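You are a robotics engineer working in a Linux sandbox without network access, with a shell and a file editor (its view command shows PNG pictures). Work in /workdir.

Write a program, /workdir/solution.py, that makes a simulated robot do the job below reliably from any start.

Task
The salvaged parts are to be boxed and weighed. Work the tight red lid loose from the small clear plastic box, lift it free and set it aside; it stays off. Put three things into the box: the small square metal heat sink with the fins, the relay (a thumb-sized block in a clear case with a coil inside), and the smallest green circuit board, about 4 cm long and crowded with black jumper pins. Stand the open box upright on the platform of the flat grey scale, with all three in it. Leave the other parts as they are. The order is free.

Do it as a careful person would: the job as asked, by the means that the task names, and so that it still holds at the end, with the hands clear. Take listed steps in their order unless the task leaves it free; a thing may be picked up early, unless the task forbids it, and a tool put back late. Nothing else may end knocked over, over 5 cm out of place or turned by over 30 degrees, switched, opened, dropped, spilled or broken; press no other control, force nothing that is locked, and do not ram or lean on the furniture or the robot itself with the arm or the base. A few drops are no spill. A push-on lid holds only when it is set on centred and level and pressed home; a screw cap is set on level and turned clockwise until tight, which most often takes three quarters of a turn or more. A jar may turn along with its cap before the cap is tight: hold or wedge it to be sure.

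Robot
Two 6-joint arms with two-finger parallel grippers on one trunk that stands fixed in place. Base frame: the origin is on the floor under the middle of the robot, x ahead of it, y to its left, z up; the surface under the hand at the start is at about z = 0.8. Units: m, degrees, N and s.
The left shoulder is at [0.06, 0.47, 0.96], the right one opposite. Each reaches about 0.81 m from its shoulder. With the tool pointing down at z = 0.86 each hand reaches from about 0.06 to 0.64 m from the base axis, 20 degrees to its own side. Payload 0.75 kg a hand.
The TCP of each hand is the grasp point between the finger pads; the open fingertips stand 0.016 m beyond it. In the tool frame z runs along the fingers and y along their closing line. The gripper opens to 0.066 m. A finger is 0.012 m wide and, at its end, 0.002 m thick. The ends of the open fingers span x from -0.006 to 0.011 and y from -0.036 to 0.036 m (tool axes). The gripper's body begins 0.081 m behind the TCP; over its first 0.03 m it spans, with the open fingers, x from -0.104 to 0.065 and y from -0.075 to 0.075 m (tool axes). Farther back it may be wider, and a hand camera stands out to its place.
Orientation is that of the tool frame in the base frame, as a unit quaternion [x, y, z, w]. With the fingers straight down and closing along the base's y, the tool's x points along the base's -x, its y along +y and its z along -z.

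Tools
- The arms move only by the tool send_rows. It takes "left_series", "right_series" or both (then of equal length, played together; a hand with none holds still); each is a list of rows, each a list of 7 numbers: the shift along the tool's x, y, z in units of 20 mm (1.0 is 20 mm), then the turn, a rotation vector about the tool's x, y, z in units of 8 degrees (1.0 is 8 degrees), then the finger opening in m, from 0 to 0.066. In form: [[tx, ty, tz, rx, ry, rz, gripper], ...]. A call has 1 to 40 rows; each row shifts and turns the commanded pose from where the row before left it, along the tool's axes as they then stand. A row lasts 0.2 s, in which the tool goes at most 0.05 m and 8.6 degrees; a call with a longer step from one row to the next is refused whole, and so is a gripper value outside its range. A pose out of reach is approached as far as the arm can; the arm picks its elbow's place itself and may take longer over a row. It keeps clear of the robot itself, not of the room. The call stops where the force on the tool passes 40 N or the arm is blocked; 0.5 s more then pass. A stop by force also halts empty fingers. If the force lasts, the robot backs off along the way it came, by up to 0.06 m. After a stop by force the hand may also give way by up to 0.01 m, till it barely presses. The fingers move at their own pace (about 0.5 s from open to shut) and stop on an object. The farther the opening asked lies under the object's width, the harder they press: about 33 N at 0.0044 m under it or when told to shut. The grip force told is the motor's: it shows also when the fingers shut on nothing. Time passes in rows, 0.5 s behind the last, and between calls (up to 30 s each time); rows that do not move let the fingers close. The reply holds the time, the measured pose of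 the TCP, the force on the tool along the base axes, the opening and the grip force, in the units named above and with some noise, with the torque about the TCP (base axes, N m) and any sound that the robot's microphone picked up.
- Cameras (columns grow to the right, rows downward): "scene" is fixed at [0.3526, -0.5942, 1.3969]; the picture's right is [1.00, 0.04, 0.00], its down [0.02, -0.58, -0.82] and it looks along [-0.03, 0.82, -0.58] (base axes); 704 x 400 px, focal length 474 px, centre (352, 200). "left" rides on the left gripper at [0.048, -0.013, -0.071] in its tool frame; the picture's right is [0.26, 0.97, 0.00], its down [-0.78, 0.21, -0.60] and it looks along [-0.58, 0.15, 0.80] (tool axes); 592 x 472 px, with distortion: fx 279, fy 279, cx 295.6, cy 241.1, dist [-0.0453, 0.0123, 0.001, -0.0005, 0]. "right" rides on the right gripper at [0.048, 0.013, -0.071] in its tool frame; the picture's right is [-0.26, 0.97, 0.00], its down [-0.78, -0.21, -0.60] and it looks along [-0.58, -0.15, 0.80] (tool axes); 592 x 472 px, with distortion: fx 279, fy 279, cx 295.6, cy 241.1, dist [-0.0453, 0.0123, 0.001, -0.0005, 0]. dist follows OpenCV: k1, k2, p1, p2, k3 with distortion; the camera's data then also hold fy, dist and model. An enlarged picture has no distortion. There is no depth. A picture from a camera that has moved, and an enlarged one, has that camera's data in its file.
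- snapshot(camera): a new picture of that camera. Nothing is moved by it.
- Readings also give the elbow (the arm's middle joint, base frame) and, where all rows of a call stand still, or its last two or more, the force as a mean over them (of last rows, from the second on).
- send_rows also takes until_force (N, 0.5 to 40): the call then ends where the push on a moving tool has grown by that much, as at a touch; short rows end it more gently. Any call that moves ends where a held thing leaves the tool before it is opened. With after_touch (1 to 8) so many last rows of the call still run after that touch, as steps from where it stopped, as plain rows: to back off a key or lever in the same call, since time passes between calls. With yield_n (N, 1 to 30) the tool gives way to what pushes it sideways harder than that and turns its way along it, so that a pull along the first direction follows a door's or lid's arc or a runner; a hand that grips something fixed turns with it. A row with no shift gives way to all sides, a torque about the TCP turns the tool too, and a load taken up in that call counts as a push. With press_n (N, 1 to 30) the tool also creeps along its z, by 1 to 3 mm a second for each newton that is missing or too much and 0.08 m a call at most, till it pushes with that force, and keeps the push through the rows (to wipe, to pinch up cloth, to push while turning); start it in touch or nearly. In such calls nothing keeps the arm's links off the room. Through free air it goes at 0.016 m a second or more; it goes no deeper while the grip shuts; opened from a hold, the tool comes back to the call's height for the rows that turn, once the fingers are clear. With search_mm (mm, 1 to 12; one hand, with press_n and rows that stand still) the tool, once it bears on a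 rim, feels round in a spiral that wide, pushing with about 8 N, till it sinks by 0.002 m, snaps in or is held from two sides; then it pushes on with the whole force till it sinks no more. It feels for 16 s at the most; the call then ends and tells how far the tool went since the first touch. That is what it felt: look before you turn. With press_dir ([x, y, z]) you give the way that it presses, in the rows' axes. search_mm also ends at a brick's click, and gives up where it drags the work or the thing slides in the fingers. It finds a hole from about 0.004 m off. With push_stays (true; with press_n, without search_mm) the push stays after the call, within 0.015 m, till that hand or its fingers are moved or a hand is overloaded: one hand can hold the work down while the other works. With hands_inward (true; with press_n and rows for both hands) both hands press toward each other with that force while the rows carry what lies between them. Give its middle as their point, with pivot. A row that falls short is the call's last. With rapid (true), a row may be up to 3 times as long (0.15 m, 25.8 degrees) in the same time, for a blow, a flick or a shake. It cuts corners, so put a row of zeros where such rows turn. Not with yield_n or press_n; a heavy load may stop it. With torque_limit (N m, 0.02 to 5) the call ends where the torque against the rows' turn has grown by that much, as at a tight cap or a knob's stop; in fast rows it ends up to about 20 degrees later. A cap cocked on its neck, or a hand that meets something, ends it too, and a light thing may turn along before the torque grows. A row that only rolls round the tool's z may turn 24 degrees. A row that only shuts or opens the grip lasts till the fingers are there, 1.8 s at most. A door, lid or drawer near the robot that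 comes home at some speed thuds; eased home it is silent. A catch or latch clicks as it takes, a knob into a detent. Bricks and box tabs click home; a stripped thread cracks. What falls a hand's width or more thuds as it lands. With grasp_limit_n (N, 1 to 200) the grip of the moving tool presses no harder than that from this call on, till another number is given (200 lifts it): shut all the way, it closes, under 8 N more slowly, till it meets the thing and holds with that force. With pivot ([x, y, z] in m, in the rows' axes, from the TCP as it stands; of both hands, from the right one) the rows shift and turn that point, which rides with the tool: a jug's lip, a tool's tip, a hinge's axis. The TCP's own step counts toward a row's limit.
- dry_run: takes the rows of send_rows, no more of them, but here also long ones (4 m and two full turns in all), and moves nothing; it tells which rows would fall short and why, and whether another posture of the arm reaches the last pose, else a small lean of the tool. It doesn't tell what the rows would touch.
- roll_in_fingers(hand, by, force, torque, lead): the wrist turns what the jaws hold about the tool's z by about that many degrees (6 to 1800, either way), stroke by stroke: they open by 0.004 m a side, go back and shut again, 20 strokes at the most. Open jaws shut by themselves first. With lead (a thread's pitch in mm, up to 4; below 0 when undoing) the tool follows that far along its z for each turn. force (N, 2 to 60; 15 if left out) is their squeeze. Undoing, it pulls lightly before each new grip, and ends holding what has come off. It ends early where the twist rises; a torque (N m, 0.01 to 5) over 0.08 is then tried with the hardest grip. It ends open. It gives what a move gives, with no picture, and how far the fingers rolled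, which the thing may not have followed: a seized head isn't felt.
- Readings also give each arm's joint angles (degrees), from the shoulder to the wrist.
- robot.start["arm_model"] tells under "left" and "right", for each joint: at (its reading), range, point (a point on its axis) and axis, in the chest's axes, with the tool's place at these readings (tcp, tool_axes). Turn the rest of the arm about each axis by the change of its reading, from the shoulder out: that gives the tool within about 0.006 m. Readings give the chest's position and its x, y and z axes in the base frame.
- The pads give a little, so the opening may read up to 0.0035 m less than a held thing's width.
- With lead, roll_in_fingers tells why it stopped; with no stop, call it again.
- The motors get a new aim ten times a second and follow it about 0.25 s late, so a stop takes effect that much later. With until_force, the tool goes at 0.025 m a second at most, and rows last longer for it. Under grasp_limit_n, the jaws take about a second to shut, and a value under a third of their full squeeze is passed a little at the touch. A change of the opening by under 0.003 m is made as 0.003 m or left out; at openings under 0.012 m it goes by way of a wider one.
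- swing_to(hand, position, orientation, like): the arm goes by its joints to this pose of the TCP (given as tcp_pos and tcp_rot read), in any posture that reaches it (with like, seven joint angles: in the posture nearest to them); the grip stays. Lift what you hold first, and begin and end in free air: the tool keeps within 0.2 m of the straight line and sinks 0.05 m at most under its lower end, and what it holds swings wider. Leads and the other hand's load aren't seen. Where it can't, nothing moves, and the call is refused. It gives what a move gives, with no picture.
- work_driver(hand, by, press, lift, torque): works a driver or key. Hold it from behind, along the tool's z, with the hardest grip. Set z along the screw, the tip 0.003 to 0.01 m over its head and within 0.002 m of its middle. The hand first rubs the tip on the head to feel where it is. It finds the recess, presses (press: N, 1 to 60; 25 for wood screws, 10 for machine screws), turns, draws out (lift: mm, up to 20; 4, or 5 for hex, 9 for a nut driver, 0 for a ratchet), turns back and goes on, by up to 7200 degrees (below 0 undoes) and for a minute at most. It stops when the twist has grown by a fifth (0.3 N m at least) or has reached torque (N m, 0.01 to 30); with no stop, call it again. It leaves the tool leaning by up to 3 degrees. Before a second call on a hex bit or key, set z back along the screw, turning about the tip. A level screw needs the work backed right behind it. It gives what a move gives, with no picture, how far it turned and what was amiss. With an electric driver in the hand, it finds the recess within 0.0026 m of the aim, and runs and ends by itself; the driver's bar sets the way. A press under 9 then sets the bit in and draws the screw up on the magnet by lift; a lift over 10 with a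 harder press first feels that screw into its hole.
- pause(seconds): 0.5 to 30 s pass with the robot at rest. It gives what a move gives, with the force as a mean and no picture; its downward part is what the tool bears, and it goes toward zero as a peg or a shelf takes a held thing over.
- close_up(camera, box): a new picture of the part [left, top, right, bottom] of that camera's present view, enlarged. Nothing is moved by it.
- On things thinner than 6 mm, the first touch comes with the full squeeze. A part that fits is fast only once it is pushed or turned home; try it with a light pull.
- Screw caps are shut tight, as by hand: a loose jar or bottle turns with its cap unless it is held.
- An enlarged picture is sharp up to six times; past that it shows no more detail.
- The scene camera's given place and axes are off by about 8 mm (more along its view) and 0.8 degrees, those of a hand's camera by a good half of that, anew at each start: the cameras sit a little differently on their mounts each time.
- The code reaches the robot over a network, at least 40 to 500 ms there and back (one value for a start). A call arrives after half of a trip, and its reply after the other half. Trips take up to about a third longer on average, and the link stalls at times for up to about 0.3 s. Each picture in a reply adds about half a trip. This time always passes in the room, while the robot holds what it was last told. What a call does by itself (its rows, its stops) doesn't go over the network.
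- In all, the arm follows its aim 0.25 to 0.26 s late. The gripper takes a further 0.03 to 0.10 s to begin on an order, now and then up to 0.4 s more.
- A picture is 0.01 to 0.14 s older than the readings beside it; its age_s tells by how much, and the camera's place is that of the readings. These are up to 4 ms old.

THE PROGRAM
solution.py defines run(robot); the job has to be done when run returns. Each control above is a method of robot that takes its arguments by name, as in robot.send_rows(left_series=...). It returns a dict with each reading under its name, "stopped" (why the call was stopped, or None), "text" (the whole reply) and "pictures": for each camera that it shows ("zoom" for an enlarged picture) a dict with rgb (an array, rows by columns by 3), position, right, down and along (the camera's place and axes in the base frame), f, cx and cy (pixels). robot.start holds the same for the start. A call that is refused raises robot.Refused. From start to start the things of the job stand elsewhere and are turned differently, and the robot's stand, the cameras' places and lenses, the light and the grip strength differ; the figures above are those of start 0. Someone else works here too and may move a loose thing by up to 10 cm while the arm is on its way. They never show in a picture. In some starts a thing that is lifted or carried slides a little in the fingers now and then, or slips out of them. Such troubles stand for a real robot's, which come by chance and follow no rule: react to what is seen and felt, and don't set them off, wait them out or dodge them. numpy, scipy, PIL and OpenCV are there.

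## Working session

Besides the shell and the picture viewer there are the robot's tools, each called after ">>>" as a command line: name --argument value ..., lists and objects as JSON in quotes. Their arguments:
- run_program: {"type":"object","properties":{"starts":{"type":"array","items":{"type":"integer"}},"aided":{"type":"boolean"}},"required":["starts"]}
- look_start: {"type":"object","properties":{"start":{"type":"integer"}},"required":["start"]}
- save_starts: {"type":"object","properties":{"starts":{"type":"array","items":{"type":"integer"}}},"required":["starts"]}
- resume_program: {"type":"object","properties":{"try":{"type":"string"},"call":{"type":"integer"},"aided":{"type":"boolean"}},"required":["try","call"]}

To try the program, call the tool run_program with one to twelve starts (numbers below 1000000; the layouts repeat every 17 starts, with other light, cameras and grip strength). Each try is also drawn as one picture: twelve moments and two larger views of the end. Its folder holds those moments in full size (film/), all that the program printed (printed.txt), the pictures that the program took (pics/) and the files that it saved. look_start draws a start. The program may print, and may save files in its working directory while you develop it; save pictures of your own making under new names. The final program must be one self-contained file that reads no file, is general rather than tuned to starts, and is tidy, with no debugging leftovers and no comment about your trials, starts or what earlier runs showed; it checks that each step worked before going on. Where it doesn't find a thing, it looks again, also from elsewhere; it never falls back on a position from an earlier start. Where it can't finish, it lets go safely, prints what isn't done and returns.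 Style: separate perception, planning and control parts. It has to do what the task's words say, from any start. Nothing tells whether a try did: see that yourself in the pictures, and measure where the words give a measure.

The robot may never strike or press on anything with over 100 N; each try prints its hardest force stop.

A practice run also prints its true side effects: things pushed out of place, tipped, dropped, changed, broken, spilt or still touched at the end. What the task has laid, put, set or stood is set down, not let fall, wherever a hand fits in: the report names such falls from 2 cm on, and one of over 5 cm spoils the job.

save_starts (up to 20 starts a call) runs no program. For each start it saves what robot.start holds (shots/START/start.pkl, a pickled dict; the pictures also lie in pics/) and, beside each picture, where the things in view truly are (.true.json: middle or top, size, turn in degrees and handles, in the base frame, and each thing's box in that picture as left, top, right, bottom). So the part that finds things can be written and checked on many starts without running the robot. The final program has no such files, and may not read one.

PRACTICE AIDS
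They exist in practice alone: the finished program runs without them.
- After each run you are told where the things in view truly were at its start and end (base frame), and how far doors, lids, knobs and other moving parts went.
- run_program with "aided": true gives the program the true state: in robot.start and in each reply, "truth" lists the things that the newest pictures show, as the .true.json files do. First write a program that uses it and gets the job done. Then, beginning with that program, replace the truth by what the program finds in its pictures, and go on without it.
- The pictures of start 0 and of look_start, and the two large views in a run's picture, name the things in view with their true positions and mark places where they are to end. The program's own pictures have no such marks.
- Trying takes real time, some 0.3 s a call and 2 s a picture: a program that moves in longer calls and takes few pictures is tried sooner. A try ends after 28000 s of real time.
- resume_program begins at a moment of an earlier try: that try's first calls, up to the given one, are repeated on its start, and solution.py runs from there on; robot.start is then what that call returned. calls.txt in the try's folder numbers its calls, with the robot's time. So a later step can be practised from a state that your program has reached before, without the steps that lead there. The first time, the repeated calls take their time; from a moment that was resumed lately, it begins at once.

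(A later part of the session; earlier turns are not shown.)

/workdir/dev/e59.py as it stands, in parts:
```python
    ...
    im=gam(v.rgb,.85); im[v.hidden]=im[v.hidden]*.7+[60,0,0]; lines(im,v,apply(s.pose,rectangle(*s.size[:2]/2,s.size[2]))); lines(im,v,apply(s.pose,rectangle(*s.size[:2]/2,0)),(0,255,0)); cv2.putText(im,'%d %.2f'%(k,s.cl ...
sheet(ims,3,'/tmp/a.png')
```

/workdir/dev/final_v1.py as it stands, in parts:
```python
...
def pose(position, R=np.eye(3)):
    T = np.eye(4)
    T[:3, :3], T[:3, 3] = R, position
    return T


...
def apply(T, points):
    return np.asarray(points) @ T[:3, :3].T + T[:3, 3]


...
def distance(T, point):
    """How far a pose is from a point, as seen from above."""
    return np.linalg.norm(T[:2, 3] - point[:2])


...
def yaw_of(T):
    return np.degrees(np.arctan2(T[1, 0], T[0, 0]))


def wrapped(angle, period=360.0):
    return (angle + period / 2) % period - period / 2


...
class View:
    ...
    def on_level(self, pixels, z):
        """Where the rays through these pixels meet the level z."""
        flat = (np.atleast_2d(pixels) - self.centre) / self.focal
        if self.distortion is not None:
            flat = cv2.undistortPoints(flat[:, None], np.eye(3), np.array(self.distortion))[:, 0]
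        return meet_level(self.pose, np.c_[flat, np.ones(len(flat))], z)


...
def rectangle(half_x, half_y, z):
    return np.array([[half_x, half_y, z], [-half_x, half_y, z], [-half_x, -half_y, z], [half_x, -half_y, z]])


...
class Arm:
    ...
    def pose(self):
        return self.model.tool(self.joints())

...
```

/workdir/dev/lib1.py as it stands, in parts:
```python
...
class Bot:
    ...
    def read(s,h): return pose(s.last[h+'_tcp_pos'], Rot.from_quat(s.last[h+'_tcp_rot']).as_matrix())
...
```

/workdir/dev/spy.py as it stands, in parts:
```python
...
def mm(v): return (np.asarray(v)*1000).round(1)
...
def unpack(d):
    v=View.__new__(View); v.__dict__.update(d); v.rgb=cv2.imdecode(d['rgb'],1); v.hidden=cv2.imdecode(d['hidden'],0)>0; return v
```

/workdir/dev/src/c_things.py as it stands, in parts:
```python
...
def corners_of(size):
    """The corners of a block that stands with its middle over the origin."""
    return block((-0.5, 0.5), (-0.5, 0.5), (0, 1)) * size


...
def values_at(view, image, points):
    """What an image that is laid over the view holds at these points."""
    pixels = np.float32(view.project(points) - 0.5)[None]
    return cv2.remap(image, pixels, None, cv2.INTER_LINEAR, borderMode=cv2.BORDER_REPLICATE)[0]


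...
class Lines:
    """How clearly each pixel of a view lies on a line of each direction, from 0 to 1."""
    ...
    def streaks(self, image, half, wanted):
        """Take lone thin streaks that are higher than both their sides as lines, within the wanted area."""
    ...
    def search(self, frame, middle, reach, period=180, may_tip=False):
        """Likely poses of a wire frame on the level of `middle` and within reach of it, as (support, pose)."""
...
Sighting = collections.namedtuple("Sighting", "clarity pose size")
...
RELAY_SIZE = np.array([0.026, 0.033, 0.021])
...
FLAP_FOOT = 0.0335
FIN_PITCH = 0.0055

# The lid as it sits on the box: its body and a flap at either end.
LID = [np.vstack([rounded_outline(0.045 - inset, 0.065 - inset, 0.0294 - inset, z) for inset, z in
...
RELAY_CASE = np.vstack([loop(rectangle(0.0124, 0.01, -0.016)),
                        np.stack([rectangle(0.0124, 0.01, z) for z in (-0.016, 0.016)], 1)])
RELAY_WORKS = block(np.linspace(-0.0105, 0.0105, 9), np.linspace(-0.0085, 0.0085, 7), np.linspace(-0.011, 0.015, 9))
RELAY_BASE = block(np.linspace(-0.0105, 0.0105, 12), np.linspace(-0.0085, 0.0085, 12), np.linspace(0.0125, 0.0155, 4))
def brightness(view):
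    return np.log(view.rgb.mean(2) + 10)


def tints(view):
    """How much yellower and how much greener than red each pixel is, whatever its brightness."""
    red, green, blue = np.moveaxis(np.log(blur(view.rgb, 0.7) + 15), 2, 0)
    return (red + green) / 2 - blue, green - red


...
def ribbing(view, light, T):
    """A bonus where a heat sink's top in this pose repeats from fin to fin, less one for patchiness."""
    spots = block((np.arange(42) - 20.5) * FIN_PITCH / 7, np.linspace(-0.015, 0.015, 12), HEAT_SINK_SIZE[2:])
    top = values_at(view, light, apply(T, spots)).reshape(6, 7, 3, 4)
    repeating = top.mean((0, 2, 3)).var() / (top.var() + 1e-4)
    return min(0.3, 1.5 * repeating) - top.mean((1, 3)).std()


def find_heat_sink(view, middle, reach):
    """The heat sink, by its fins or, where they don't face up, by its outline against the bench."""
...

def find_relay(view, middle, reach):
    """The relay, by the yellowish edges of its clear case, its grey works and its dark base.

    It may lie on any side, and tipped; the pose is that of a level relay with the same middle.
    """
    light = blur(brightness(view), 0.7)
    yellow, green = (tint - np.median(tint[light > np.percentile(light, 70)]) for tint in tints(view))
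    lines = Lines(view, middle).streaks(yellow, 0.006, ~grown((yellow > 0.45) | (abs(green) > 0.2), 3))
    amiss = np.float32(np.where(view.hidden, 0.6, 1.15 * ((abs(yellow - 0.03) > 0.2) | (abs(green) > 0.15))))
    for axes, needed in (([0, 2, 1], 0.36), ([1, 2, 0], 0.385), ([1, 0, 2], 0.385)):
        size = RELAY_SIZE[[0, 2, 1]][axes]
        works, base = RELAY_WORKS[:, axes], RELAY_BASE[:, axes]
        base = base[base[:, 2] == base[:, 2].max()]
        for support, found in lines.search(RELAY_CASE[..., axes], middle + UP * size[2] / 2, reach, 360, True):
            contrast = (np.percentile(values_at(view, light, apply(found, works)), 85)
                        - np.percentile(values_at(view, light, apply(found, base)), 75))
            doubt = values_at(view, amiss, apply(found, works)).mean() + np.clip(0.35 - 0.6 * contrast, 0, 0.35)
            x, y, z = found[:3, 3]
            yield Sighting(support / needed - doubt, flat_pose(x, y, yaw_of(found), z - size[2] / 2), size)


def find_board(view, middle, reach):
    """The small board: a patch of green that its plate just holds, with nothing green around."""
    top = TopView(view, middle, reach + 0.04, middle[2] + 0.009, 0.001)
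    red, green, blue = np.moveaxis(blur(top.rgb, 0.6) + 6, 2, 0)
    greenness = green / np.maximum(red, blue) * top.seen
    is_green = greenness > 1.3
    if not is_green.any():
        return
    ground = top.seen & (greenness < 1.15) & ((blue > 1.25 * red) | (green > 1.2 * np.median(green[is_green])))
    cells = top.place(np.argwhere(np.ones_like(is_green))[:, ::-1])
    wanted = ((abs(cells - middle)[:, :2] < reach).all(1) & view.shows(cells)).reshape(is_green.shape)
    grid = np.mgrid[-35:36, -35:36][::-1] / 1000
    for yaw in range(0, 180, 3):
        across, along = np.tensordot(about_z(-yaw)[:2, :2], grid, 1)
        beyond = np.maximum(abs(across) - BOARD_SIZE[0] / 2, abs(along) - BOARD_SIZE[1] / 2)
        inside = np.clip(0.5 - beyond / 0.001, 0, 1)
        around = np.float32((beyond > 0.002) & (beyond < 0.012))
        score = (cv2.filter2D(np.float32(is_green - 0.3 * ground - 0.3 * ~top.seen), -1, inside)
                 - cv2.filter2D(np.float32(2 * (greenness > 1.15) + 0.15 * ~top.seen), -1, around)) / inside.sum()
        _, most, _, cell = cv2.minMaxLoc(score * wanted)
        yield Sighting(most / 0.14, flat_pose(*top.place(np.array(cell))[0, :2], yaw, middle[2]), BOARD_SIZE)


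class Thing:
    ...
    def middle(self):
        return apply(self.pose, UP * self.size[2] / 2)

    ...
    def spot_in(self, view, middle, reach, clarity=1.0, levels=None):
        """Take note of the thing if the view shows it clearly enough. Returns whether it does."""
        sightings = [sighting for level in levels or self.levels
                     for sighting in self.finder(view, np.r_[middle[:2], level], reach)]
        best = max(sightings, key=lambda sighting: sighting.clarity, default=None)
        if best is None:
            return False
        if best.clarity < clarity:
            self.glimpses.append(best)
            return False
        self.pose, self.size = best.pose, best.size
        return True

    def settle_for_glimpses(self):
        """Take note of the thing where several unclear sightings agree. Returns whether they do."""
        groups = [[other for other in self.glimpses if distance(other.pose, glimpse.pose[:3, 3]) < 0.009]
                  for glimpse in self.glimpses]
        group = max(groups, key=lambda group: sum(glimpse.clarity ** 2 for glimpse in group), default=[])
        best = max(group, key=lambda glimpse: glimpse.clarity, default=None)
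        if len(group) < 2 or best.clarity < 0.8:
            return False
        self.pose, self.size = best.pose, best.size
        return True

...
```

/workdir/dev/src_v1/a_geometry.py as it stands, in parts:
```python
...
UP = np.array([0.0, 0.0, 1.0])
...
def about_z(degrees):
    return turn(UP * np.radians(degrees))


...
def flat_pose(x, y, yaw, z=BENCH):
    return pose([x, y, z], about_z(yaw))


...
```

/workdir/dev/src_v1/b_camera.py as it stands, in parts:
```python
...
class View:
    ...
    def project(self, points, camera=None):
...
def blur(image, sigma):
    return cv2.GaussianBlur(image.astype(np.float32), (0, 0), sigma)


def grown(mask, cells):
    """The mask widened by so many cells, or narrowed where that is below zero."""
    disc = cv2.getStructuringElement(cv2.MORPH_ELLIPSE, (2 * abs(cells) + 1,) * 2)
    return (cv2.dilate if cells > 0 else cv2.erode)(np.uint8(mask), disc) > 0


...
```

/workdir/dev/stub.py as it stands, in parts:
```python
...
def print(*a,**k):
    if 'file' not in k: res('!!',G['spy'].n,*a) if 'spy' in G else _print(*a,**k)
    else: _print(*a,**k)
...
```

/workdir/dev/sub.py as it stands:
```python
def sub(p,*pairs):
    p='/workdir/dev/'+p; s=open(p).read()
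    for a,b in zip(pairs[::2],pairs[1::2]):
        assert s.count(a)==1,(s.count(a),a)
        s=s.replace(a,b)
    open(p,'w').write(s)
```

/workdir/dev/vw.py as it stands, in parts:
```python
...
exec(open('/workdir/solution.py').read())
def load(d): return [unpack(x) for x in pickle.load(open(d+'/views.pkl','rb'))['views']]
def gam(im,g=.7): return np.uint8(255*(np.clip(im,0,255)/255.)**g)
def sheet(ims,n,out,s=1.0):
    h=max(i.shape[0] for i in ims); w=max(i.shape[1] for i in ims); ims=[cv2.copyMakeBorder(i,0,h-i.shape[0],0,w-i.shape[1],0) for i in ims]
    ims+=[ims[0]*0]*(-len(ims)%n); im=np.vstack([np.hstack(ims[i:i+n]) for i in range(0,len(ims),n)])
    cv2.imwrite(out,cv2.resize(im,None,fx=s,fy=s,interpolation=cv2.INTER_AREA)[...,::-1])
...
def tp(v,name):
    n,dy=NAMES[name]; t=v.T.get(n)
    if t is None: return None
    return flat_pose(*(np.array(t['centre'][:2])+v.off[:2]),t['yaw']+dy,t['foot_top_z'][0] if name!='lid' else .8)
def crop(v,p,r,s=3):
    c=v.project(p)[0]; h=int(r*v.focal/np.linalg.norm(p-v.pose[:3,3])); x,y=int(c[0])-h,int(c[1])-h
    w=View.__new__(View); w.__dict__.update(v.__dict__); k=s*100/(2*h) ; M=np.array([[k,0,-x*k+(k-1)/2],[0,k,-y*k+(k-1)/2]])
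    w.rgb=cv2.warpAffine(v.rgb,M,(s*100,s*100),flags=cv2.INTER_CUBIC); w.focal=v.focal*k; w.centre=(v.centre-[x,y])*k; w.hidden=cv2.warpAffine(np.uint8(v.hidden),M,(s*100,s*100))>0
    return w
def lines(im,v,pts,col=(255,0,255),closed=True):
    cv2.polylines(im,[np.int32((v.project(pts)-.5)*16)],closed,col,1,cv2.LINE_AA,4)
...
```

```bash
cd /workdir && cat > /tmp/ed.py <<'EOF'
exec(open('/workdir/dev/sub.py').read())
sub('src/c_things.py','''        if best is None:
            return False
        if best.clarity < clarity:
            self.glimpses.append(best)
            return False
''','''        if best is not None and best.clarity > 0.6:
            self.glimpses.append(best)
        if best is None or best.clarity < clarity:
            return False
''','sum(glimpse.clarity ** 2 for glimpse in group)','sum(glimpse.clarity for glimpse in group)')
EOF
python3 /tmp/ed.py && dev/mk.sh dev/spy.py dev/stub.py && cat > dev/e60.py <<'EOF'
import os; os.environ['OMP_NUM_THREADS']='1'; os.environ['OPENBLAS_NUM_THREADS']='1'
exec(open('/workdir/dev/vw.py').read())
cv2.setNumThreads(1)
import glob,re
OLD={}; exec(open('/workdir/dev/final_v1.py').read(),OLD)
V=load('runs/044_start246'); n=0
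for v in V:
    for name,F,pat in(('box','find_box','shows_in_box'),('scale','find_scale','weigh/find:scale'),('heat sink','find_heat_sink','find:heat')):
        if re.search(pat,v.stage) and v.kind==('full' if name=='scale' else 'zoom'):
            c=tp(v,name)[:3,3]+[.01,.01,0]; o=[]
            for f in(OLD[F],globals()[F]):
                t0=time.time(); s=max(f(v,c,.12),key=lambda s:s.clarity); o.append('%.3f %s %.1f %.1fs'%(s.clarity,mm(s.pose[:3,3]),yaw_of(s.pose),time.time()-t0))
            print(name,*o,sep=' | ')
EOF
python3 dev/e60.py
cat > dev/e61.py <<'EOF'
import os; os.environ['OMP_NUM_THREADS']='1'; os.environ['OPENBLAS_NUM_THREADS']='1'
exec(open('/workdir/dev/vw.py').read())
cv2.setNumThreads(1)
import glob,re
def one(r):
    out=[]
    for i,v in enumerate(load(r)):
        if 'box_part' not in v.stage or v.kind!='zoom' or v.stage.endswith('find:box'): continue
        c=v.on_level(np.array(v.rgb.shape[1::-1])*[.5,.42],.802)[0]; T=tp(v,'relay'); S=list(find_relay(v,c,.12))
        n=max([s.clarity for s in S if T is None or distance(s.pose,T[:3,3])>.03],default=0); p=max([s for s in S if T is not None and distance(s.pose,T[:3,3])<.012],key=lambda s:s.clarity,default=None)
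        out.append((r[5:],i,v.stage,n,p and (p.clarity,distance(p.pose,T[:3,3]),wrapped(yaw_of(p.pose)-yaw_of(T),180),p.size[2],p.pose[2,3])))
    return out
import multiprocessing as mp
with mp.Pool(2) as P: R=sum(P.map(one,sorted(glob.glob('runs/04[34]*')+glob.glob('runs/037*')),1),[])
pickle.dump(R,open('/tmp/R3.pkl','wb'))
print('neg',*['%.2f:%s:%d'%(x[3],x[0],x[1]) for x in sorted(R,key=lambda x:-x[3])[:10]],len(R))
for pat in('box_part:relay/find:relay','confirm:relay','shows_in_box:relay$'):
    Q=[x for x in R if re.search(pat,x[2])]; print(pat,len(Q))
    print('   ',*['%.2f/%.0f/%.0f/%.0f/%.0f'%(x[4][0],x[4][1]*1e3,x[4][2],x[4][3]*1e3,x[4][4]*1e3-800) if x[4] else '-' for x in Q])
EOF
time python3 dev/e61.py
```

```text
box | 1.206 [421.3  20.2 800. ] -5.2 0.3s | 1.206 [421.3  20.2 800. ] -5.2 0.3s
box | 1.196 [421.6  20.3 800. ] -4.9 0.2s | 1.196 [421.6  20.3 800. ] -4.9 0.3s
box | 1.192 [422.4  23.8 800. ] -4.4 0.2s | 1.192 [422.4  23.8 800. ] -4.4 0.3s
box | 1.218 [422.8  24.6 800. ] -4.6 0.2s | 1.218 [422.8  24.6 800. ] -4.6 0.3s
heat sink | 1.542 [337.1 215.3 800. ] 132.8 0.9s | 1.542 [337.1 215.3 800. ] 132.8 1.0s
box | 1.178 [422.3  24.  800. ] -4.4 0.2s | 1.178 [422.3  24.  800. ] -4.4 0.3s
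box | 1.191 [422.4  24.  800. ] -4.7 0.2s | 1.191 [422.4  24.  800. ] -4.7 0.3s
scale | 1.398 [ 380.  -205.3  800. ] -90.3 0.2s | 1.398 [ 380.  -205.3  800. ] -90.3 0.3s
scale | 1.368 [ 379.7 -206.1  800. ] -90.5 0.2s | 1.368 [ 379.7 -206.1  800. ] -90.5 0.3s
Still running in the background as job /tmp/bash_jobs.1000/36d3b358deef (pid 10759).
```

```bash
tail -n +10 /tmp/bash_jobs.1000/36d3b358deef/stdout; cat /tmp/bash_jobs.1000/36d3b358deef/stderr
```

```text
neg 1.14:044_start247:39 1.09:037_start211:40 0.99:044_start244:29 0.97:044_start240:34 0.96:044_start240:37 0.95:037_start213:40 0.94:037_start216:50 0.92:043_start243:36 0.89:044_start240:35 0.89:043_start240:41 287
box_part:relay/find:relay 41
    1.52/3/-1/21/2 1.48/4/1/21/2 1.58/4/1/21/2 1.60/4/-0/21/2 1.47/3/-0/21/2 1.62/4/-0/21/2 1.49/5/1/21/2 1.46/6/3/21/3 1.52/5/0/21/2 1.59/6/1/21/2 1.49/3/-0/21/2 1.48/4/1/21/2 1.46/4/0/21/2 1.49/4/0/21/2 1.49/5/0/21/2 1.64/4/0/21/2 1.54/4/-0/21/2 1.60/4/0/21/2 1.54/5/1/21/2 1.66/5/1/21/2 1.60/3/1/21/2 1.61/4/0/21/2 1.45/4/1/21/3 1.62/5/1/21/2 1.64/5/0/21/2 1.53/4/0/21/2 1.63/4/1/21/2 1.57/5/0/21/2 1.57/5/0/21/2 1.64/3/1/21/2 1.68/4/-1/21/2 1.58/4/0/21/2 1.69/3/0/21/2 1.38/4/2/21/2 1.49/5/2/21/2 1.45/5/1/21/2 1.64/4/1/21/2 1.48/5/1/21/2 1.49/6/2/21/2 1.47/3/1/21/2 1.46/3/2/21/2
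confirm:relay 20
    1.55/4/-1/21/2 0.82/5/-2/21/4 1.15/3/0/21/3 1.70/4/0/21/2 1.67/5/-0/21/2 1.41/2/2/21/2 1.67/5/0/21/2 0.83/4/8/21/2 1.60/4/1/21/2 1.57/5/1/21/2 1.53/3/-0/21/2 0.30/8/4/21/4 1.61/3/0/21/2 1.72/4/-1/21/2 0.70/2/2/21/4 0.93/6/-1/21/4 1.68/5/-0/21/2 1.56/3/-0/21/2 1.62/5/0/21/2 1.42/2/2/21/2
shows_in_box:relay$ 20
    1.58/3/-1/21/3 1.48/4/-0/21/2 1.69/3/-1/21/2 1.74/1/1/21/3 1.68/1/-1/21/2 1.46/3/-0/21/3 1.61/3/0/21/3 1.58/3/1/21/3 1.63/2/-1/21/3 1.72/3/-1/21/3 1.69/2/-0/21/3 1.66/3/1/21/3 1.66/3/-1/21/3 1.65/3/-0/21/3 1.58/2/1/21/3 1.51/2/1/21/2 1.11/1/2/21/2 1.63/2/1/21/2 1.13/2/-1/21/4 1.38/1/0/21/3

real	9m59.401s
user	19m7.051s
sys	0m12.090s
```

```bash
cd /workdir && cat > dev/e62.py <<'EOF'
exec(open('/workdir/dev/vw.py').read())
import re
OLD={}; exec(open('/workdir/dev/final_v1.py').read(),OLD)
R=pickle.load(open('/tmp/R3.pkl','rb')); ims=[]
J=[(x,True) for x in sorted(R,key=lambda x:-x[3])[:7]]+[(x,False) for x in R if 'confirm:relay' in x[2] and x[4][0]<1]
for x,neg in J:
    v=unpack(pickle.load(open('runs/'+x[0]+'/views.pkl','rb'))['views'][x[1]]); T=tp(v,'relay'); c=v.on_level(np.array(v.rgb.shape[1::-1])*[.5,.42],.802)[0] if neg else T[:3,3]
    s,o=[max([s for s in f(v,c,.12 if neg else .012) if not neg or T is None or distance(s.pose,T[:3,3])>.03],key=lambda s:s.clarity) for f in(find_relay,OLD['find_relay'])]
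    im=gam(v.rgb,.85); im[v.hidden]=im[v.hidden]*.7+[60,0,0]; lines(im,v,apply(s.pose,rectangle(*s.size[:2]/2,s.size[2]))); lines(im,v,apply(s.pose,rectangle(*s.size[:2]/2,0)),(0,255,0)); cv2.putText(im,'%s:%d %.2f old %.2f'%(x[0],x[1],s.clarity,o.clarity),(2,24),0,.8,(255,0,255),2); ims.append(im); print(x[:3])
sheet(ims,4,'/tmp/a.png',.75)
EOF
python3 dev/e62.py
```

```text
('044_start247', 39, '/box_part:heat sink/find:heat sink')
('037_start211', 40, '/box_part:heat sink/find:heat sink')
('044_start244', 29, '/box_part:circuit board/find:circuit board')
('044_start240', 34, '/box_part:heat sink/find:heat sink')
('044_start240', 37, '/box_part:heat sink/find:heat sink')
('037_start213', 40, '/box_part:heat sink/find:heat sink')
('037_start216', 50, '/box_part:heat sink/find:heat sink')
('037_start211', 25, '/box_part:relay/pick:relay/confirm:relay')
('043_start239', 25, '/box_part:relay/pick:relay/confirm:relay')
('043_start243', 25, '/box_part:relay/pick:relay/confirm:relay')
('044_start245', 25, '/box_part:relay/pick:relay/confirm:relay')
('044_start246', 25, '/box_part:relay/pick:relay/confirm:relay')
```

View /tmp/a.png

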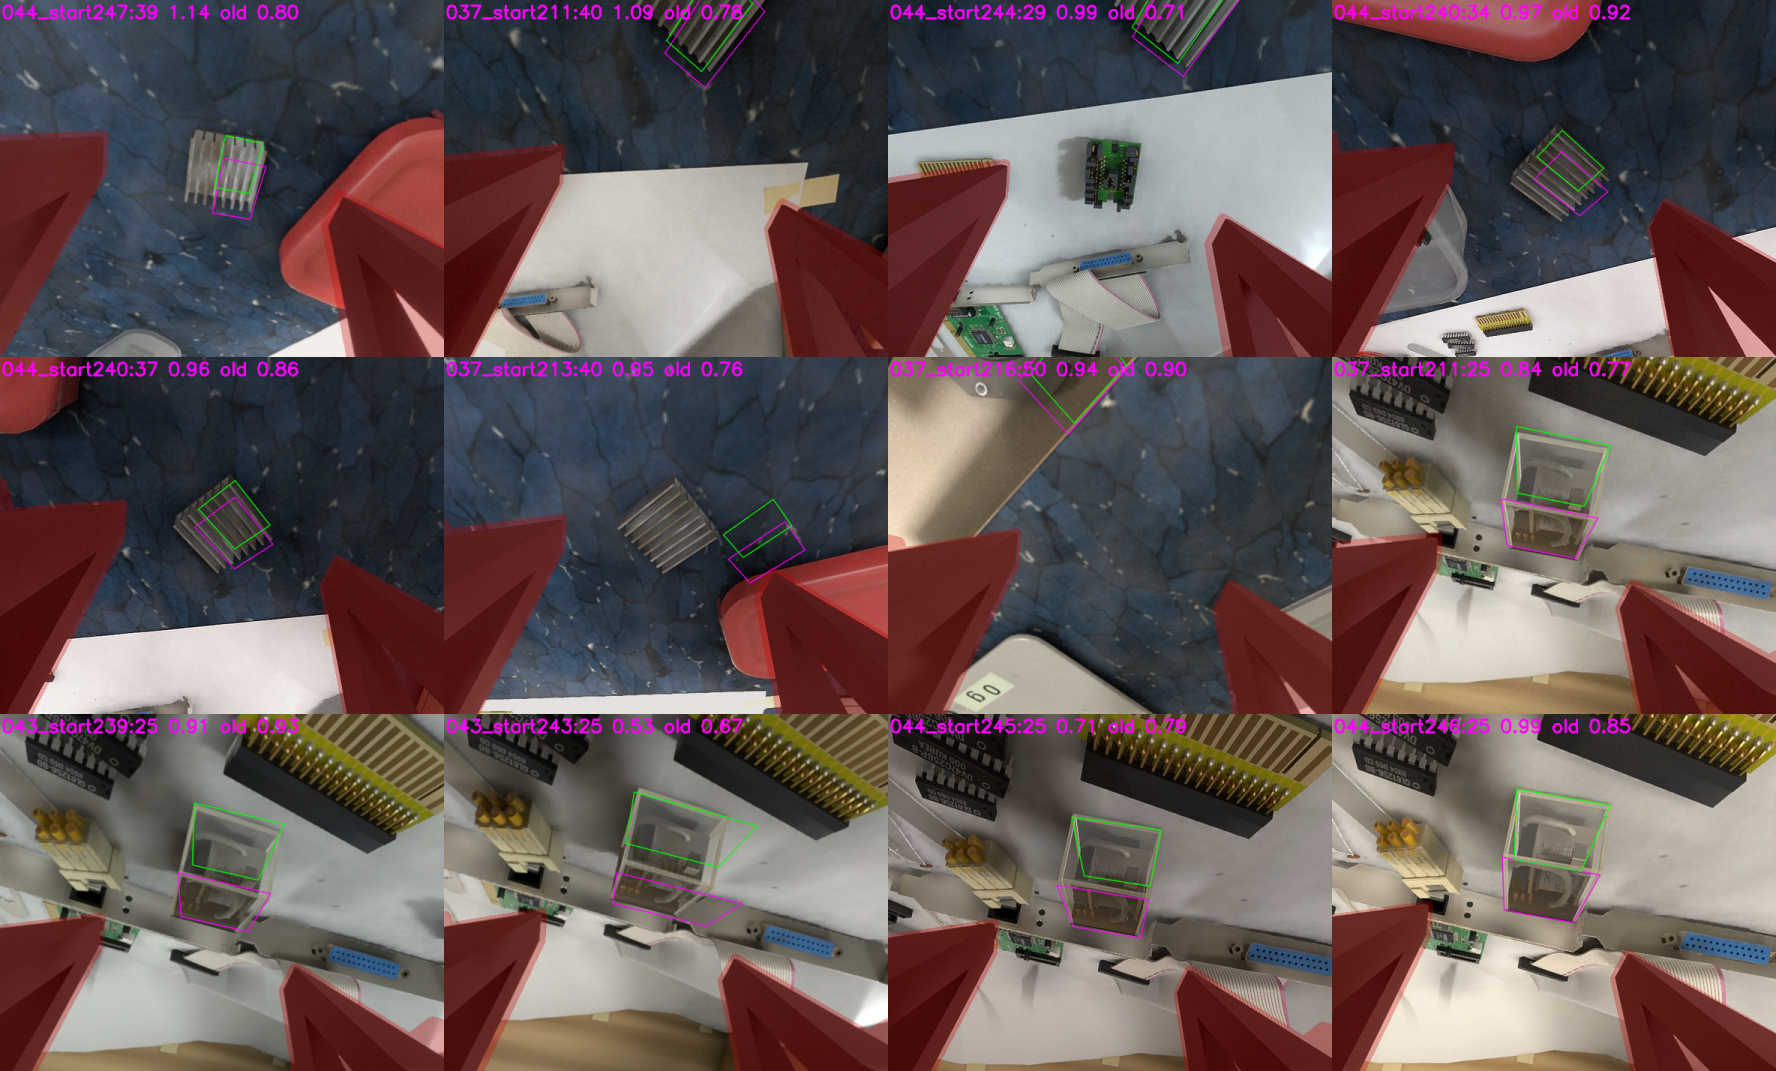

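```bash
cd /workdir && cat > dev/e63.py <<'EOF'
import os; os.environ['OMP_NUM_THREADS']='1'; os.environ['OPENBLAS_NUM_THREADS']='1'
exec(open('/workdir/dev/vw.py').read())
cv2.setNumThreads(1)
import glob,re
_s=Lines.search; K=[]
def s2(s,frame,*a):
    r=_s(s,frame,*a); K.append(r); return r
Lines.search=s2
def fits(v,c,r):
    K.clear(); list(find_relay(v,c,r)); return [list(k) for k in K]
def one(r):
    out=[]
    if isinstance(r,int):
        d=D[r]; v=unpack(d); c=np.array(v.T['clear relay']['centre'])+v.off
        return [('drop',r,'drop',c,fits(v,np.r_[c[:2],.802],.1))]
    for i,v in enumerate(load(r)):
        if 'box_part' not in v.stage or v.kind!='zoom' or v.stage.endswith('find:box'): continue
        if r[5:8] not in('043','044','037') and not v.stage.endswith('find:heat sink'): continue
        c=v.on_level(np.array(v.rgb.shape[1::-1])*[.5,.42],.802)[0]; T=tp(v,'relay')
        out.append((r,i,v.stage,None if T is None else T[:3,3],fits(v,c,.12)))
    return out
D=pickle.load(open('/workdir/dev/drops.pkl','rb'))
import multiprocessing as mp
with mp.Pool(2) as P: R=sum(P.map(one,sorted(glob.glob('runs/04[234]*')+glob.glob('runs/03[678]*'))+list(range(len(D))),1),[])
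pickle.dump(R,open('/tmp/R4.pkl','wb')); print(len(R))
EOF
nohup python3 dev/e63.py > /tmp/e63.out 2>&1; cat /tmp/e63.out
```

```text
Still running in the background as job /tmp/bash_jobs.1000/26d75e403a8a (pid 10839).
```

```bash
cd /workdir && cat /tmp/e63.out; cat > dev/e64.py <<'EOF'
exec(open('/workdir/dev/vw.py').read())
D=pickle.load(open('/workdir/dev/drops.pkl','rb')); R=pickle.load(open('/tmp/R4.pkl','rb')); cur=None; out=[]
for r,i,stage,c,F in R:
    if r=='drop': v=unpack(D[i])
    else:
        if cur!=r: cur=r; V=pickle.load(open(r+'/views.pkl','rb'))['views']
        v=unpack(V[i])
    light=blur(brightness(v),.7); Y,Gn=tints(v); top=light>np.percentile(light,70); ref=[np.median(Y[top]),np.median(Gn[top]),np.median(light[top])]
    fin=grown(v.hidden,-10); fref=[np.median(Y[fin]),np.median(Gn[fin])] if fin.any() else [np.nan]*2
    C=[]; hid=np.float32(v.hidden)
    for (axes,needed),fits in zip((([0, 2, 1], 0.36), ([1, 2, 0], 0.385), ([1, 0, 2], 0.385)),F):
        works, base = RELAY_WORKS[:, axes], RELAY_BASE[:, axes]; base = base[base[:, 2] == base[:, 2].max()]
        for s,T in fits:
            if s/needed<.6: continue
            x=dict(s=s/needed,T=T,axes=axes,d=9 if c is None else distance(T,c))
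            for n,p in(('w',works),('b',base)):
                x[n]=np.float16([values_at(v,im,apply(T,p)) for im in(light,Y,Gn,hid)])
            ex=apply(T,corners_of(RELAY_SIZE[[0,2,1]][axes])-UP*RELAY_SIZE[[0,2,1]][axes][2]/2); px=v.project(ex)
            x['out']=np.mean(((px<0)|(px>v.rgb.shape[1::-1])).any(1))
            x['rib']=max(ribbing(v,light,flat_pose(*T[:2,3],yaw_of(T)+a,.8)) for a in(0,90))
            C.append(x)
    out.append(dict(r=r[5:] or r,i=i,stage=stage,ref=ref,fref=fref,C=C))
pickle.dump(out,open('/tmp/R5.pkl','wb'))
EOF
time python3 dev/e64.py; cat > dev/e65.py <<'EOF'
import pickle,re,numpy as np
np.set_printoptions(precision=2,suppress=True,linewidth=200)
R=pickle.load(open('/tmp/R5.pkl','rb'))
print('ref paper',np.percentile([v['ref'] for v in R if re.search('drop|find:relay',v['stage'])],[0,5,50,95,100],axis=0).T)
print('ref hs',np.percentile([v['ref'] for v in R if 'find:heat' in v['stage']],[0,5,50,95,100],axis=0).T)
def ev(name,score,show=0):
    G={'drop':[],'box_part:relay/find:relay':[],'confirm:relay':[],'shows_in_box:relay$':[]}; N=[]
    for v in R:
        for x in v['C']: x['c']=score(x,v); x['v']=v
        for g in G:
            if re.search(g,v['stage']): G[g].append(max([x['c'] for x in v['C'] if x['d']<.01],default=0))
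        N.append(max([x for x in v['C'] if x['d']>.03],key=lambda x:x['c'],default=dict(c=0)))
    N.sort(key=lambda x:-x['c']); p=np.array(G['drop']); b=np.sort(p.reshape(-1,3),1)
    print(name,'drop',np.percentile(p,[5,10,25,50]),'best3',np.sort(b[:,2])[:7],'2nd',np.sort(b[:,1])[:5],*[np.sort(G[g])[:4] for g in list(G)[1:]],'\n     neg',np.array([x['c'] for x in N[:14]]))
    for x in N[:show]: print(x['v']['r'],x['v']['i'],x['v']['stage'][-16:],'s%.2f c%.2f'%(x['s'],x['c']),x['axes'],'ref',np.array(x['v']['ref']),'w',np.percentile(x['w'][:2].astype(float),[10,50,85],axis=1).T.ravel(),'b',np.percentile(x['b'][:2].astype(float),[25,75],axis=1).T.ravel(),'hid%.2f out%.2f rib%.2f'%(x['w'][3].mean(),x['out'],x['rib']))
def amiss(a,ref): a=a.astype(float); return np.mean(np.where(a[3]>.5,.6,1.15*((abs(a[1]-ref[0]-.03)>.2)|(abs(a[2]-ref[1])>.15))))
def con(x): return np.percentile(x['w'][0].astype(float),85)-np.percentile(x['b'][0].astype(float),75)
if __name__=='__main__':
  ev('now',lambda x,v:x['s']-amiss(x['w'],v['ref'])-np.clip(.35-.6*con(x),0,.35),16)
EOF
python3 dev/e65.py
```

```text
524
ref paper [[-0.03  0.01  0.05  0.11  0.11]
 [-0.08 -0.08 -0.03 -0.    0.04]
 [ 4.96  5.05  5.26  5.42  5.5 ]]
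ref hs [[-0.23 -0.13  0.03  0.26  0.59]
 [-0.89 -0.34 -0.01  0.08  0.17]
 [ 4.3   4.49  5.03  5.31  5.51]]
now drop [0.71 0.84 1.03 1.2 ] best3 [0.86 0.88 0.95 0.96 1.03 1.06 1.07] 2nd [0.   0.67 0.82 0.83 0.92] [1.38 1.45 1.45 1.45] [0.3  0.7  0.82 0.83] [1.11 1.13 1.38 1.46] 
     neg [1.14 1.09 1.04 1.01 1.   0.99 0.97 0.97 0.96 0.96 0.95 0.95 0.94 0.94]
044_start247 39 k/find:heat sink s1.17 c1.14 [1, 2, 0] ref [-0.07  0.07  4.45] w [ 4.44  4.79  4.97 -0.01  0.04  0.08] b [ 4.04  4.13 -0.27 -0.16] hid0.00 out0.00 rib-0.17
037_start211 40 k/find:heat sink s1.20 c1.09 [1, 2, 0] ref [ 0.05 -0.02  5.25] w [ 3.25  3.84  4.11 -0.11  0.1   0.17] b [ 3.15  3.37 -0.19 -0.12] hid0.00 out0.25 rib-0.02
038_start220 39 k/find:heat sink s1.11 c1.04 [0, 2, 1] ref [ 0.02 -0.    4.76] w [3.8  4.02 4.34 0.01 0.06 0.13] b [3.71 3.87 0.02 0.07] hid0.00 out0.25 rib0.19
042_start237 52 k/find:heat sink s1.07 c1.01 [1, 2, 0] ref [ 0.03 -0.    4.67] w [3.94 4.19 4.36 0.03 0.08 0.13] b [ 3.57  3.7  -0.24 -0.17] hid0.00 out0.00 rib-0.22
038_start220 40 k/find:heat sink s1.03 c1.00 [1, 2, 0] ref [ 0.01 -0.    4.56] w [4.04 4.29 4.41 0.02 0.07 0.13] b [ 3.59  3.76 -0.23 -0.1 ] hid0.00 out0.00 rib-0.24
044_start244 29 nd:circuit board s1.05 c0.99 [0, 2, 1] ref [-0.04  0.05  5.23] w [ 3.48  4.13  4.48 -0.05 -0.    0.06] b [ 3.02  3.4  -0.27 -0.2 ] hid0.00 out0.50 rib0.01
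044_start240 34 k/find:heat sink s1.06 c0.97 [1, 2, 0] ref [ 0.02 -0.03  4.72] w [3.92 4.1  4.29 0.02 0.09 0.14] b [ 3.62  3.78 -0.36 -0.25] hid0.00 out0.00 rib0.06
042_start234 44 k/find:heat sink s1.04 c0.97 [0, 2, 1] ref [ 0.04 -0.03  4.56] w [3.84 4.12 4.27 0.09 0.16 0.23] b [ 3.38  3.74 -0.17  0.1 ] hid0.00 out0.00 rib0.19
044_start240 37 k/find:heat sink s1.00 c0.96 [0, 2, 1] ref [ 0.03 -0.04  5.02] w [3.78 4.04 4.2  0.02 0.08 0.15] b [ 3.15  3.65 -0.24  0.  ] hid0.00 out0.00 rib0.12
036_start206 39 k/find:heat sink s1.03 c0.96 [1, 2, 0] ref [ 0.05 -0.05  4.75] w [4.14 4.27 4.39 0.01 0.07 0.13] b [ 3.65  3.87 -0.31 -0.09] hid0.00 out0.00 rib0.02
037_start213 40 k/find:heat sink s1.00 c0.95 [1, 2, 0] ref [-0.19  0.1   4.35] w [ 3.18  3.56  3.77 -0.23 -0.19 -0.14] b [ 2.83  3.26 -0.2  -0.11] hid0.00 out0.00 rib-0.18
038_start215 36 k/find:heat sink s1.06 c0.95 [0, 2, 1] ref [ 0.05 -0.03  4.3 ] w [ 3.26  3.8   4.16 -0.01  0.19  0.25] b [ 3.48  3.56 -0.05 -0.01] hid0.00 out0.00 rib0.14
037_start216 50 k/find:heat sink s1.28 c0.94 [0, 2, 1] ref [ 0.14 -0.07  4.77] w [3.9  4.13 4.27 0.16 0.27 0.3 ] b [4.07 4.26 0.19 0.29] hid0.00 out0.25 rib-0.11
036_start204 37 k/find:heat sink s1.00 c0.94 [1, 2, 0] ref [0.04 0.   5.31] w [3.86 4.15 4.55 0.04 0.07 0.11] b [3.9  4.08 0.07 0.12] hid0.00 out0.00 rib0.05
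038_start217 35 k/find:heat sink s1.02 c0.93 [1, 2, 0] ref [-0.03  0.04  4.54] w [ 3.62  4.08  4.33 -0.16  0.06  0.13] b [ 3.55  3.69 -0.29 -0.17] hid0.00 out0.00 rib0.18
043_start243 36 onfirm:heat sink s1.06 c0.92 [0, 2, 1] ref [-0.23  0.16  4.36] w [ 3.39  3.62  3.77 -0.21 -0.14 -0.07] b [ 3.3   3.39 -0.18 -0.08] hid0.00 out0.00 rib-0.11
real	0m32.605s
user	0m31.558s
sys	0m1.008s
```

```bash
cd /workdir && cat > dev/e66.py <<'EOF'
__name__='x'; exec(open('/workdir/dev/e65.py').read())
cl=lambda v:np.clip(v['ref'][:2],[-.03,-.08],[.11,.04]); K=[.05,-.03]
cc=lambda x:np.clip(.35-.6*con(x),0,.35)
def am(a,ref,lo=.17,hi=.23,g=.15): a=a.astype(float); return np.mean(np.where(a[3]>.5,.6,1.15*((a[1]-ref[0]<-lo)|(a[1]-ref[0]>hi)|(abs(a[2]-ref[1])>g))))
ev('clip',lambda x,v:x['s']-am(x['w'],cl(v))-cc(x))
ev('const',lambda x,v:x['s']-am(x['w'],K)-cc(x))
for w in(.2,.35): ev('const+b',lambda x,v:x['s']-am(x['w'],K)-w*am(x['b'],K)-cc(x)); ev('clip+b',lambda x,v:x['s']-am(x['w'],cl(v))-w*am(x['b'],cl(v))-cc(x))
ev('clip+b+out',lambda x,v:x['s']-am(x['w'],cl(v))-.35*am(x['b'],cl(v))-cc(x)-.4*x['out'],10)
P=[max([x for x in v['C'] if x['d']<.01],key=lambda x:x['c'],default=None) for v in R if re.search('drop|find:relay|shows_in_box:relay$',v['stage'])]; P=[x for x in P if x]
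print('rib',np.percentile([x['rib'] for x in P],[50,90,99,100]),'w85',np.percentile([np.percentile(x['w'][0].astype(float),85) for x in P],[0,2,10,50]),'w97',np.percentile([np.percentile(x['w'][0].astype(float),97) for x in P],[0,2,10,50]),'con',np.percentile([con(x) for x in P],[2,10,25,50]))
EOF
python3 dev/e66.py
```

```text
ref paper [[-0.03  0.01  0.05  0.11  0.11]
 [-0.08 -0.08 -0.03 -0.    0.04]
 [ 4.96  5.05  5.26  5.42  5.5 ]]
ref hs [[-0.23 -0.13  0.03  0.26  0.59]
 [-0.89 -0.34 -0.01  0.08  0.17]
 [ 4.3   4.49  5.03  5.31  5.51]]
clip drop [0.71 0.84 1.03 1.2 ] best3 [0.86 0.88 0.95 0.96 1.02 1.06 1.07] 2nd [0.   0.67 0.82 0.83 0.92] [1.38 1.45 1.45 1.45] [0.3  0.7  0.82 0.83] [1.11 1.13 1.38 1.46] 
     neg [1.13 1.09 1.04 1.01 1.   0.99 0.97 0.97 0.96 0.96 0.95 0.95 0.94 0.94]
const drop [0.7  0.82 1.04 1.2 ] best3 [0.83 0.86 0.95 0.97 0.98 1.06 1.06] 2nd [0.   0.61 0.82 0.82 0.91] [1.38 1.45 1.46 1.46] [0.32 0.57 0.77 0.83] [1.12 1.12 1.39 1.43] 
     neg [1.11 1.09 1.04 1.01 0.98 0.98 0.97 0.96 0.96 0.96 0.95 0.94 0.94 0.91]
const+b drop [0.7  0.82 1.04 1.2 ] best3 [0.83 0.86 0.94 0.97 0.98 1.06 1.06] 2nd [0.   0.61 0.82 0.82 0.91] [1.38 1.45 1.46 1.46] [0.3  0.4  0.57 0.64] [1.12 1.12 1.39 1.43] 
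     neg [1.03 0.96 0.95 0.94 0.94 0.91 0.91 0.89 0.89 0.89 0.88 0.86 0.85 0.85]
clip+b drop [0.71 0.84 1.03 1.2 ] best3 [0.86 0.88 0.95 0.96 1.02 1.06 1.07] 2nd [0.   0.67 0.82 0.83 0.92] [1.38 1.45 1.45 1.45] [0.29 0.54 0.64 0.72] [1.11 1.13 1.38 1.46] 
     neg [1.03 1.   0.95 0.94 0.94 0.93 0.92 0.89 0.89 0.88 0.88 0.88 0.86 0.85]
const+b drop [0.7  0.82 1.04 1.2 ] best3 [0.83 0.86 0.94 0.97 0.98 1.06 1.06] 2nd [0.   0.61 0.82 0.82 0.91] [1.38 1.45 1.46 1.46] [0.29 0.34 0.41 0.49] [1.12 1.12 1.39 1.43] 
     neg [1.02 0.95 0.94 0.94 0.91 0.89 0.89 0.88 0.86 0.86 0.85 0.85 0.84 0.83]
clip+b drop [0.71 0.84 1.03 1.2 ] best3 [0.86 0.88 0.95 0.96 1.02 1.06 1.07] 2nd [0.   0.67 0.82 0.83 0.92] [1.38 1.45 1.45 1.45] [0.28 0.44 0.51 0.65] [1.11 1.13 1.38 1.46] 
     neg [1.02 0.95 0.94 0.94 0.92 0.92 0.89 0.89 0.88 0.87 0.86 0.85 0.84 0.84]
clip+b+out drop [0.71 0.84 1.03 1.2 ] best3 [0.86 0.88 0.95 0.96 1.02 1.06 1.07] 2nd [0.   0.67 0.82 0.83 0.92] [1.38 1.45 1.45 1.45] [0.28 0.44 0.51 0.65] [1.11 1.13 1.38 1.46] 
     neg [0.95 0.94 0.92 0.92 0.92 0.89 0.89 0.88 0.87 0.86 0.84 0.84 0.83 0.82]
038_start215 36 k/find:heat sink s1.06 c0.95 [0, 2, 1] ref [ 0.05 -0.03  4.3 ] w [ 3.26  3.8   4.16 -0.01  0.19  0.25] b [ 3.48  3.56 -0.05 -0.01] hid0.00 out0.00 rib0.14
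036_start204 37 k/find:heat sink s1.00 c0.94 [1, 2, 0] ref [0.04 0.   5.31] w [3.86 4.15 4.55 0.04 0.07 0.11] b [3.9  4.08 0.07 0.12] hid0.00 out0.00 rib0.05
038_start220 39 k/find:heat sink s1.11 c0.92 [0, 2, 1] ref [ 0.02 -0.    4.76] w [3.8  4.02 4.34 0.01 0.06 0.13] b [3.71 3.87 0.02 0.07] hid0.00 out0.25 rib0.19
044_start247 39 k/find:heat sink s1.13 c0.92 [1, 2, 0] ref [-0.07  0.07  4.45] w [ 4.45  4.79  4.98 -0.01  0.04  0.09] b [ 4.02  4.25 -0.25 -0.02] hid0.00 out0.00 rib-0.18
043_start233 35 onfirm:heat sink s1.27 c0.92 [0, 2, 1] ref [-0.19  0.11  4.32] w [ 3.81  4.43  4.62 -0.11  0.09  0.15] b [4.27 4.46 0.04 0.12] hid0.00 out0.00 rib-0.22
043_start240 40 k/find:heat sink s1.07 c0.89 [1, 2, 0] ref [ 0.02 -0.03  4.68] w [3.77 4.02 4.25 0.04 0.1  0.16] b [3.74 3.97 0.1  0.16] hid0.00 out0.00 rib0.13
038_start216 41 k/find:heat sink s0.91 c0.89 [0, 2, 1] ref [ 0.1  -0.06  5.27] w [3.5  5.19 5.23 0.13 0.19 0.19] b [3.54 3.68 0.09 0.12] hid0.04 out0.00 rib-0.08
037_start216 53 k/find:heat sink s1.23 c0.88 [0, 2, 1] ref [ 0.12 -0.07  5.14] w [3.45 4.52 4.95 0.11 0.13 0.15] b [4.13 4.97 0.12 0.14] hid0.00 out0.00 rib-0.39
043_start240 41 onfirm:heat sink s1.12 c0.87 [0, 2, 1] ref [-0.06  0.02  4.44] w [4.14 4.4  4.62 0.02 0.06 0.13] b [4.11 4.35 0.05 0.11] hid0.00 out0.00 rib0.21
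036_start206 39 k/find:heat sink s1.11 c0.86 [1, 2, 0] ref [ 0.05 -0.05  4.75] w [4.11 4.26 4.38 0.01 0.07 0.13] b [4.12 4.21 0.04 0.1 ] hid0.00 out0.00 rib-0.13
rib [-0.25 -0.18 -0.09 -0.05] w85 [4.43 4.71 4.85 5.06] w97 [4.62 4.88 5.04 5.25] con [0.51 0.62 0.71 0.79]
```

```bash
cd /workdir && cat > /tmp/ed.py <<'EOF'
s=open('/workdir/dev/src/c_things.py').read()
a=s.index('def find_relay('); b=s.index('def find_board(')
new='''def find_relay(view, middle, reach):
    """The relay, by the yellowish edges of its clear case, its grey works and its dark base.

    It may lie on any side, and tipped; the pose is that of a level relay with the same middle.
    The heat sink's fins can pass for such edges, so its place is left out.
    """
    light = blur(brightness(view), 0.7)
    yellow, green = (tint - np.clip(np.median(tint[light > np.percentile(light, 70)]), *cast)
                     for tint, cast in zip(tints(view), COLOUR_CASTS))
    lines = Lines(view, middle).streaks(yellow, 0.006, ~grown((yellow > 0.45) | (abs(green) > 0.2), 3))
    amiss = np.float32(np.where(lines.unseen, 0.6, 1.15 * ((abs(yellow - 0.03) > 0.2) | (abs(green) > 0.15))))
    fins = [sighting.pose for sighting in find_heat_sink(view, middle, reach + 0.02) if sighting.clarity > 1]
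    for axes, needed in (([0, 2, 1], 0.36), ([1, 2, 0], 0.385), ([1, 0, 2], 0.385)):
        size = RELAY_SIZE[[0, 2, 1]][axes]
        works, base = RELAY_WORKS[:, axes], RELAY_BASE[:, axes]
        base = base[base[:, 2] == base[:, 2].max()]
        for support, found in lines.search(RELAY_CASE[..., axes], middle + UP * size[2] / 2, reach, 360, True):
            contrast = (np.percentile(values_at(view, light, apply(found, works)), 85)
                        - np.percentile(values_at(view, light, apply(found, base)), 75))
            doubt = values_at(view, amiss, apply(found, works)).mean() + np.clip(0.35 - 0.6 * contrast, 0, 0.35)
            centre = found[:3, 3]
            if all(distance(T, centre) > 0.024 for T in fins):
                yield Sighting(support / needed - doubt, pose(centre - UP * size[2] / 2, about_z(yaw_of(found))), size)


'''
s=s[:a]+new+s[b:]
open('/workdir/dev/src/c_things.py','w').write(s)
exec(open('/workdir/dev/sub.py').read())
sub('src/c_things.py','''FIN_PITCH = 0.0055
''','''FIN_PITCH = 0.0055
COLOUR_CASTS = [(-0.03, 0.12), (-0.08, 0.05)]     # the range of either tint that a camera may give to white
''')
EOF
python3 /tmp/ed.py && dev/mk.sh dev/spy.py dev/stub.py && cat > dev/e67.py <<'EOF'
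import os; os.environ['OMP_NUM_THREADS']='1'; os.environ['OPENBLAS_NUM_THREADS']='1'
exec(open('/workdir/dev/vw.py').read())
cv2.setNumThreads(1)
D=pickle.load(open('/workdir/dev/drops.pkl','rb')); R=pickle.load(open('/tmp/R4.pkl','rb'))
def one(job):
    out=[]; V=D if job[0][0]=='drop' else pickle.load(open(job[0][0]+'/views.pkl','rb'))['views']
    for r,i,stage,c,F in job:
        v=unpack(V[i]); it=iter(F); real=Lines.search
        Lines.search=lambda s,fr,m,re,period=180,may_tip=False: next(it) if may_tip else real(s,fr,m,re,period)
        mid=np.r_[c[:2],.802] if r=='drop' else v.on_level(np.array(v.rgb.shape[1::-1])*[.5,.42],.802)[0]
        S=list(find_relay(v,mid,.12)); Lines.search=real
        n=max([s for s in S if c is None or distance(s.pose,c)>.03],key=lambda s:s.clarity,default=None)
        out.append((r,i,stage,max([s.clarity for s in S if c is not None and distance(s.pose,c)<.01],default=0),n.clarity if n else 0,n and (n.pose,n.size)))
    return out
import multiprocessing as mp,re
jobs=[list(g) for k,g in itertools.groupby(R,key=lambda x:(x[0],x[1]//30 if x[0]=='drop' else 0))]
with mp.Pool(2) as P: O=sum(P.map(one,jobs,1),[])
np.set_printoptions(precision=2)
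p=np.array([x[3] for x in O if x[0]=='drop']); b=np.sort(p.reshape(-1,3),1); print('drop',np.percentile(p,[5,10,25,50]),'best3',np.sort(b[:,2])[:7],'2nd',np.sort(b[:,1])[:5])
for g in('box_part:relay/find:relay','confirm:relay','shows_in_box:relay$'): print(g,np.sort([x[3] for x in O if re.search(g,x[2])])[:6])
N=sorted(O,key=lambda x:-x[4])[:12]; ims=[]
for r,i,stage,_,n,(T,size) in N:
    v=unpack(D[i] if r=='drop' else pickle.load(open(r+'/views.pkl','rb'))['views'][i]); v=crop(v,T[:3,3],.05,3); im=gam(v.rgb,.85); lines(im,v,apply(T,rectangle(*size[:2]/2,size[2])))
    cv2.putText(im,'%s:%d %.2f'%(r[5:],i,n),(2,18),0,.6,(255,0,255),1); ims.append(im)
sheet(ims,6,'/tmp/a.png')
EOF
time python3 dev/e67.py
```

```text
drop [0.7  0.84 1.03 1.2 ] best3 [0.86 0.88 0.95 0.96 1.02 1.06 1.06] 2nd [0.   0.67 0.82 0.82 0.92]
box_part:relay/find:relay [1.38 1.45 1.45 1.46 1.46 1.46]
confirm:relay [0.3  0.7  0.82 0.83 0.93 1.15]
shows_in_box:relay$ [1.11 1.13 1.38 1.46 1.48 1.51]
real	4m29.744s
user	8m40.355s
sys	0m10.928s
```

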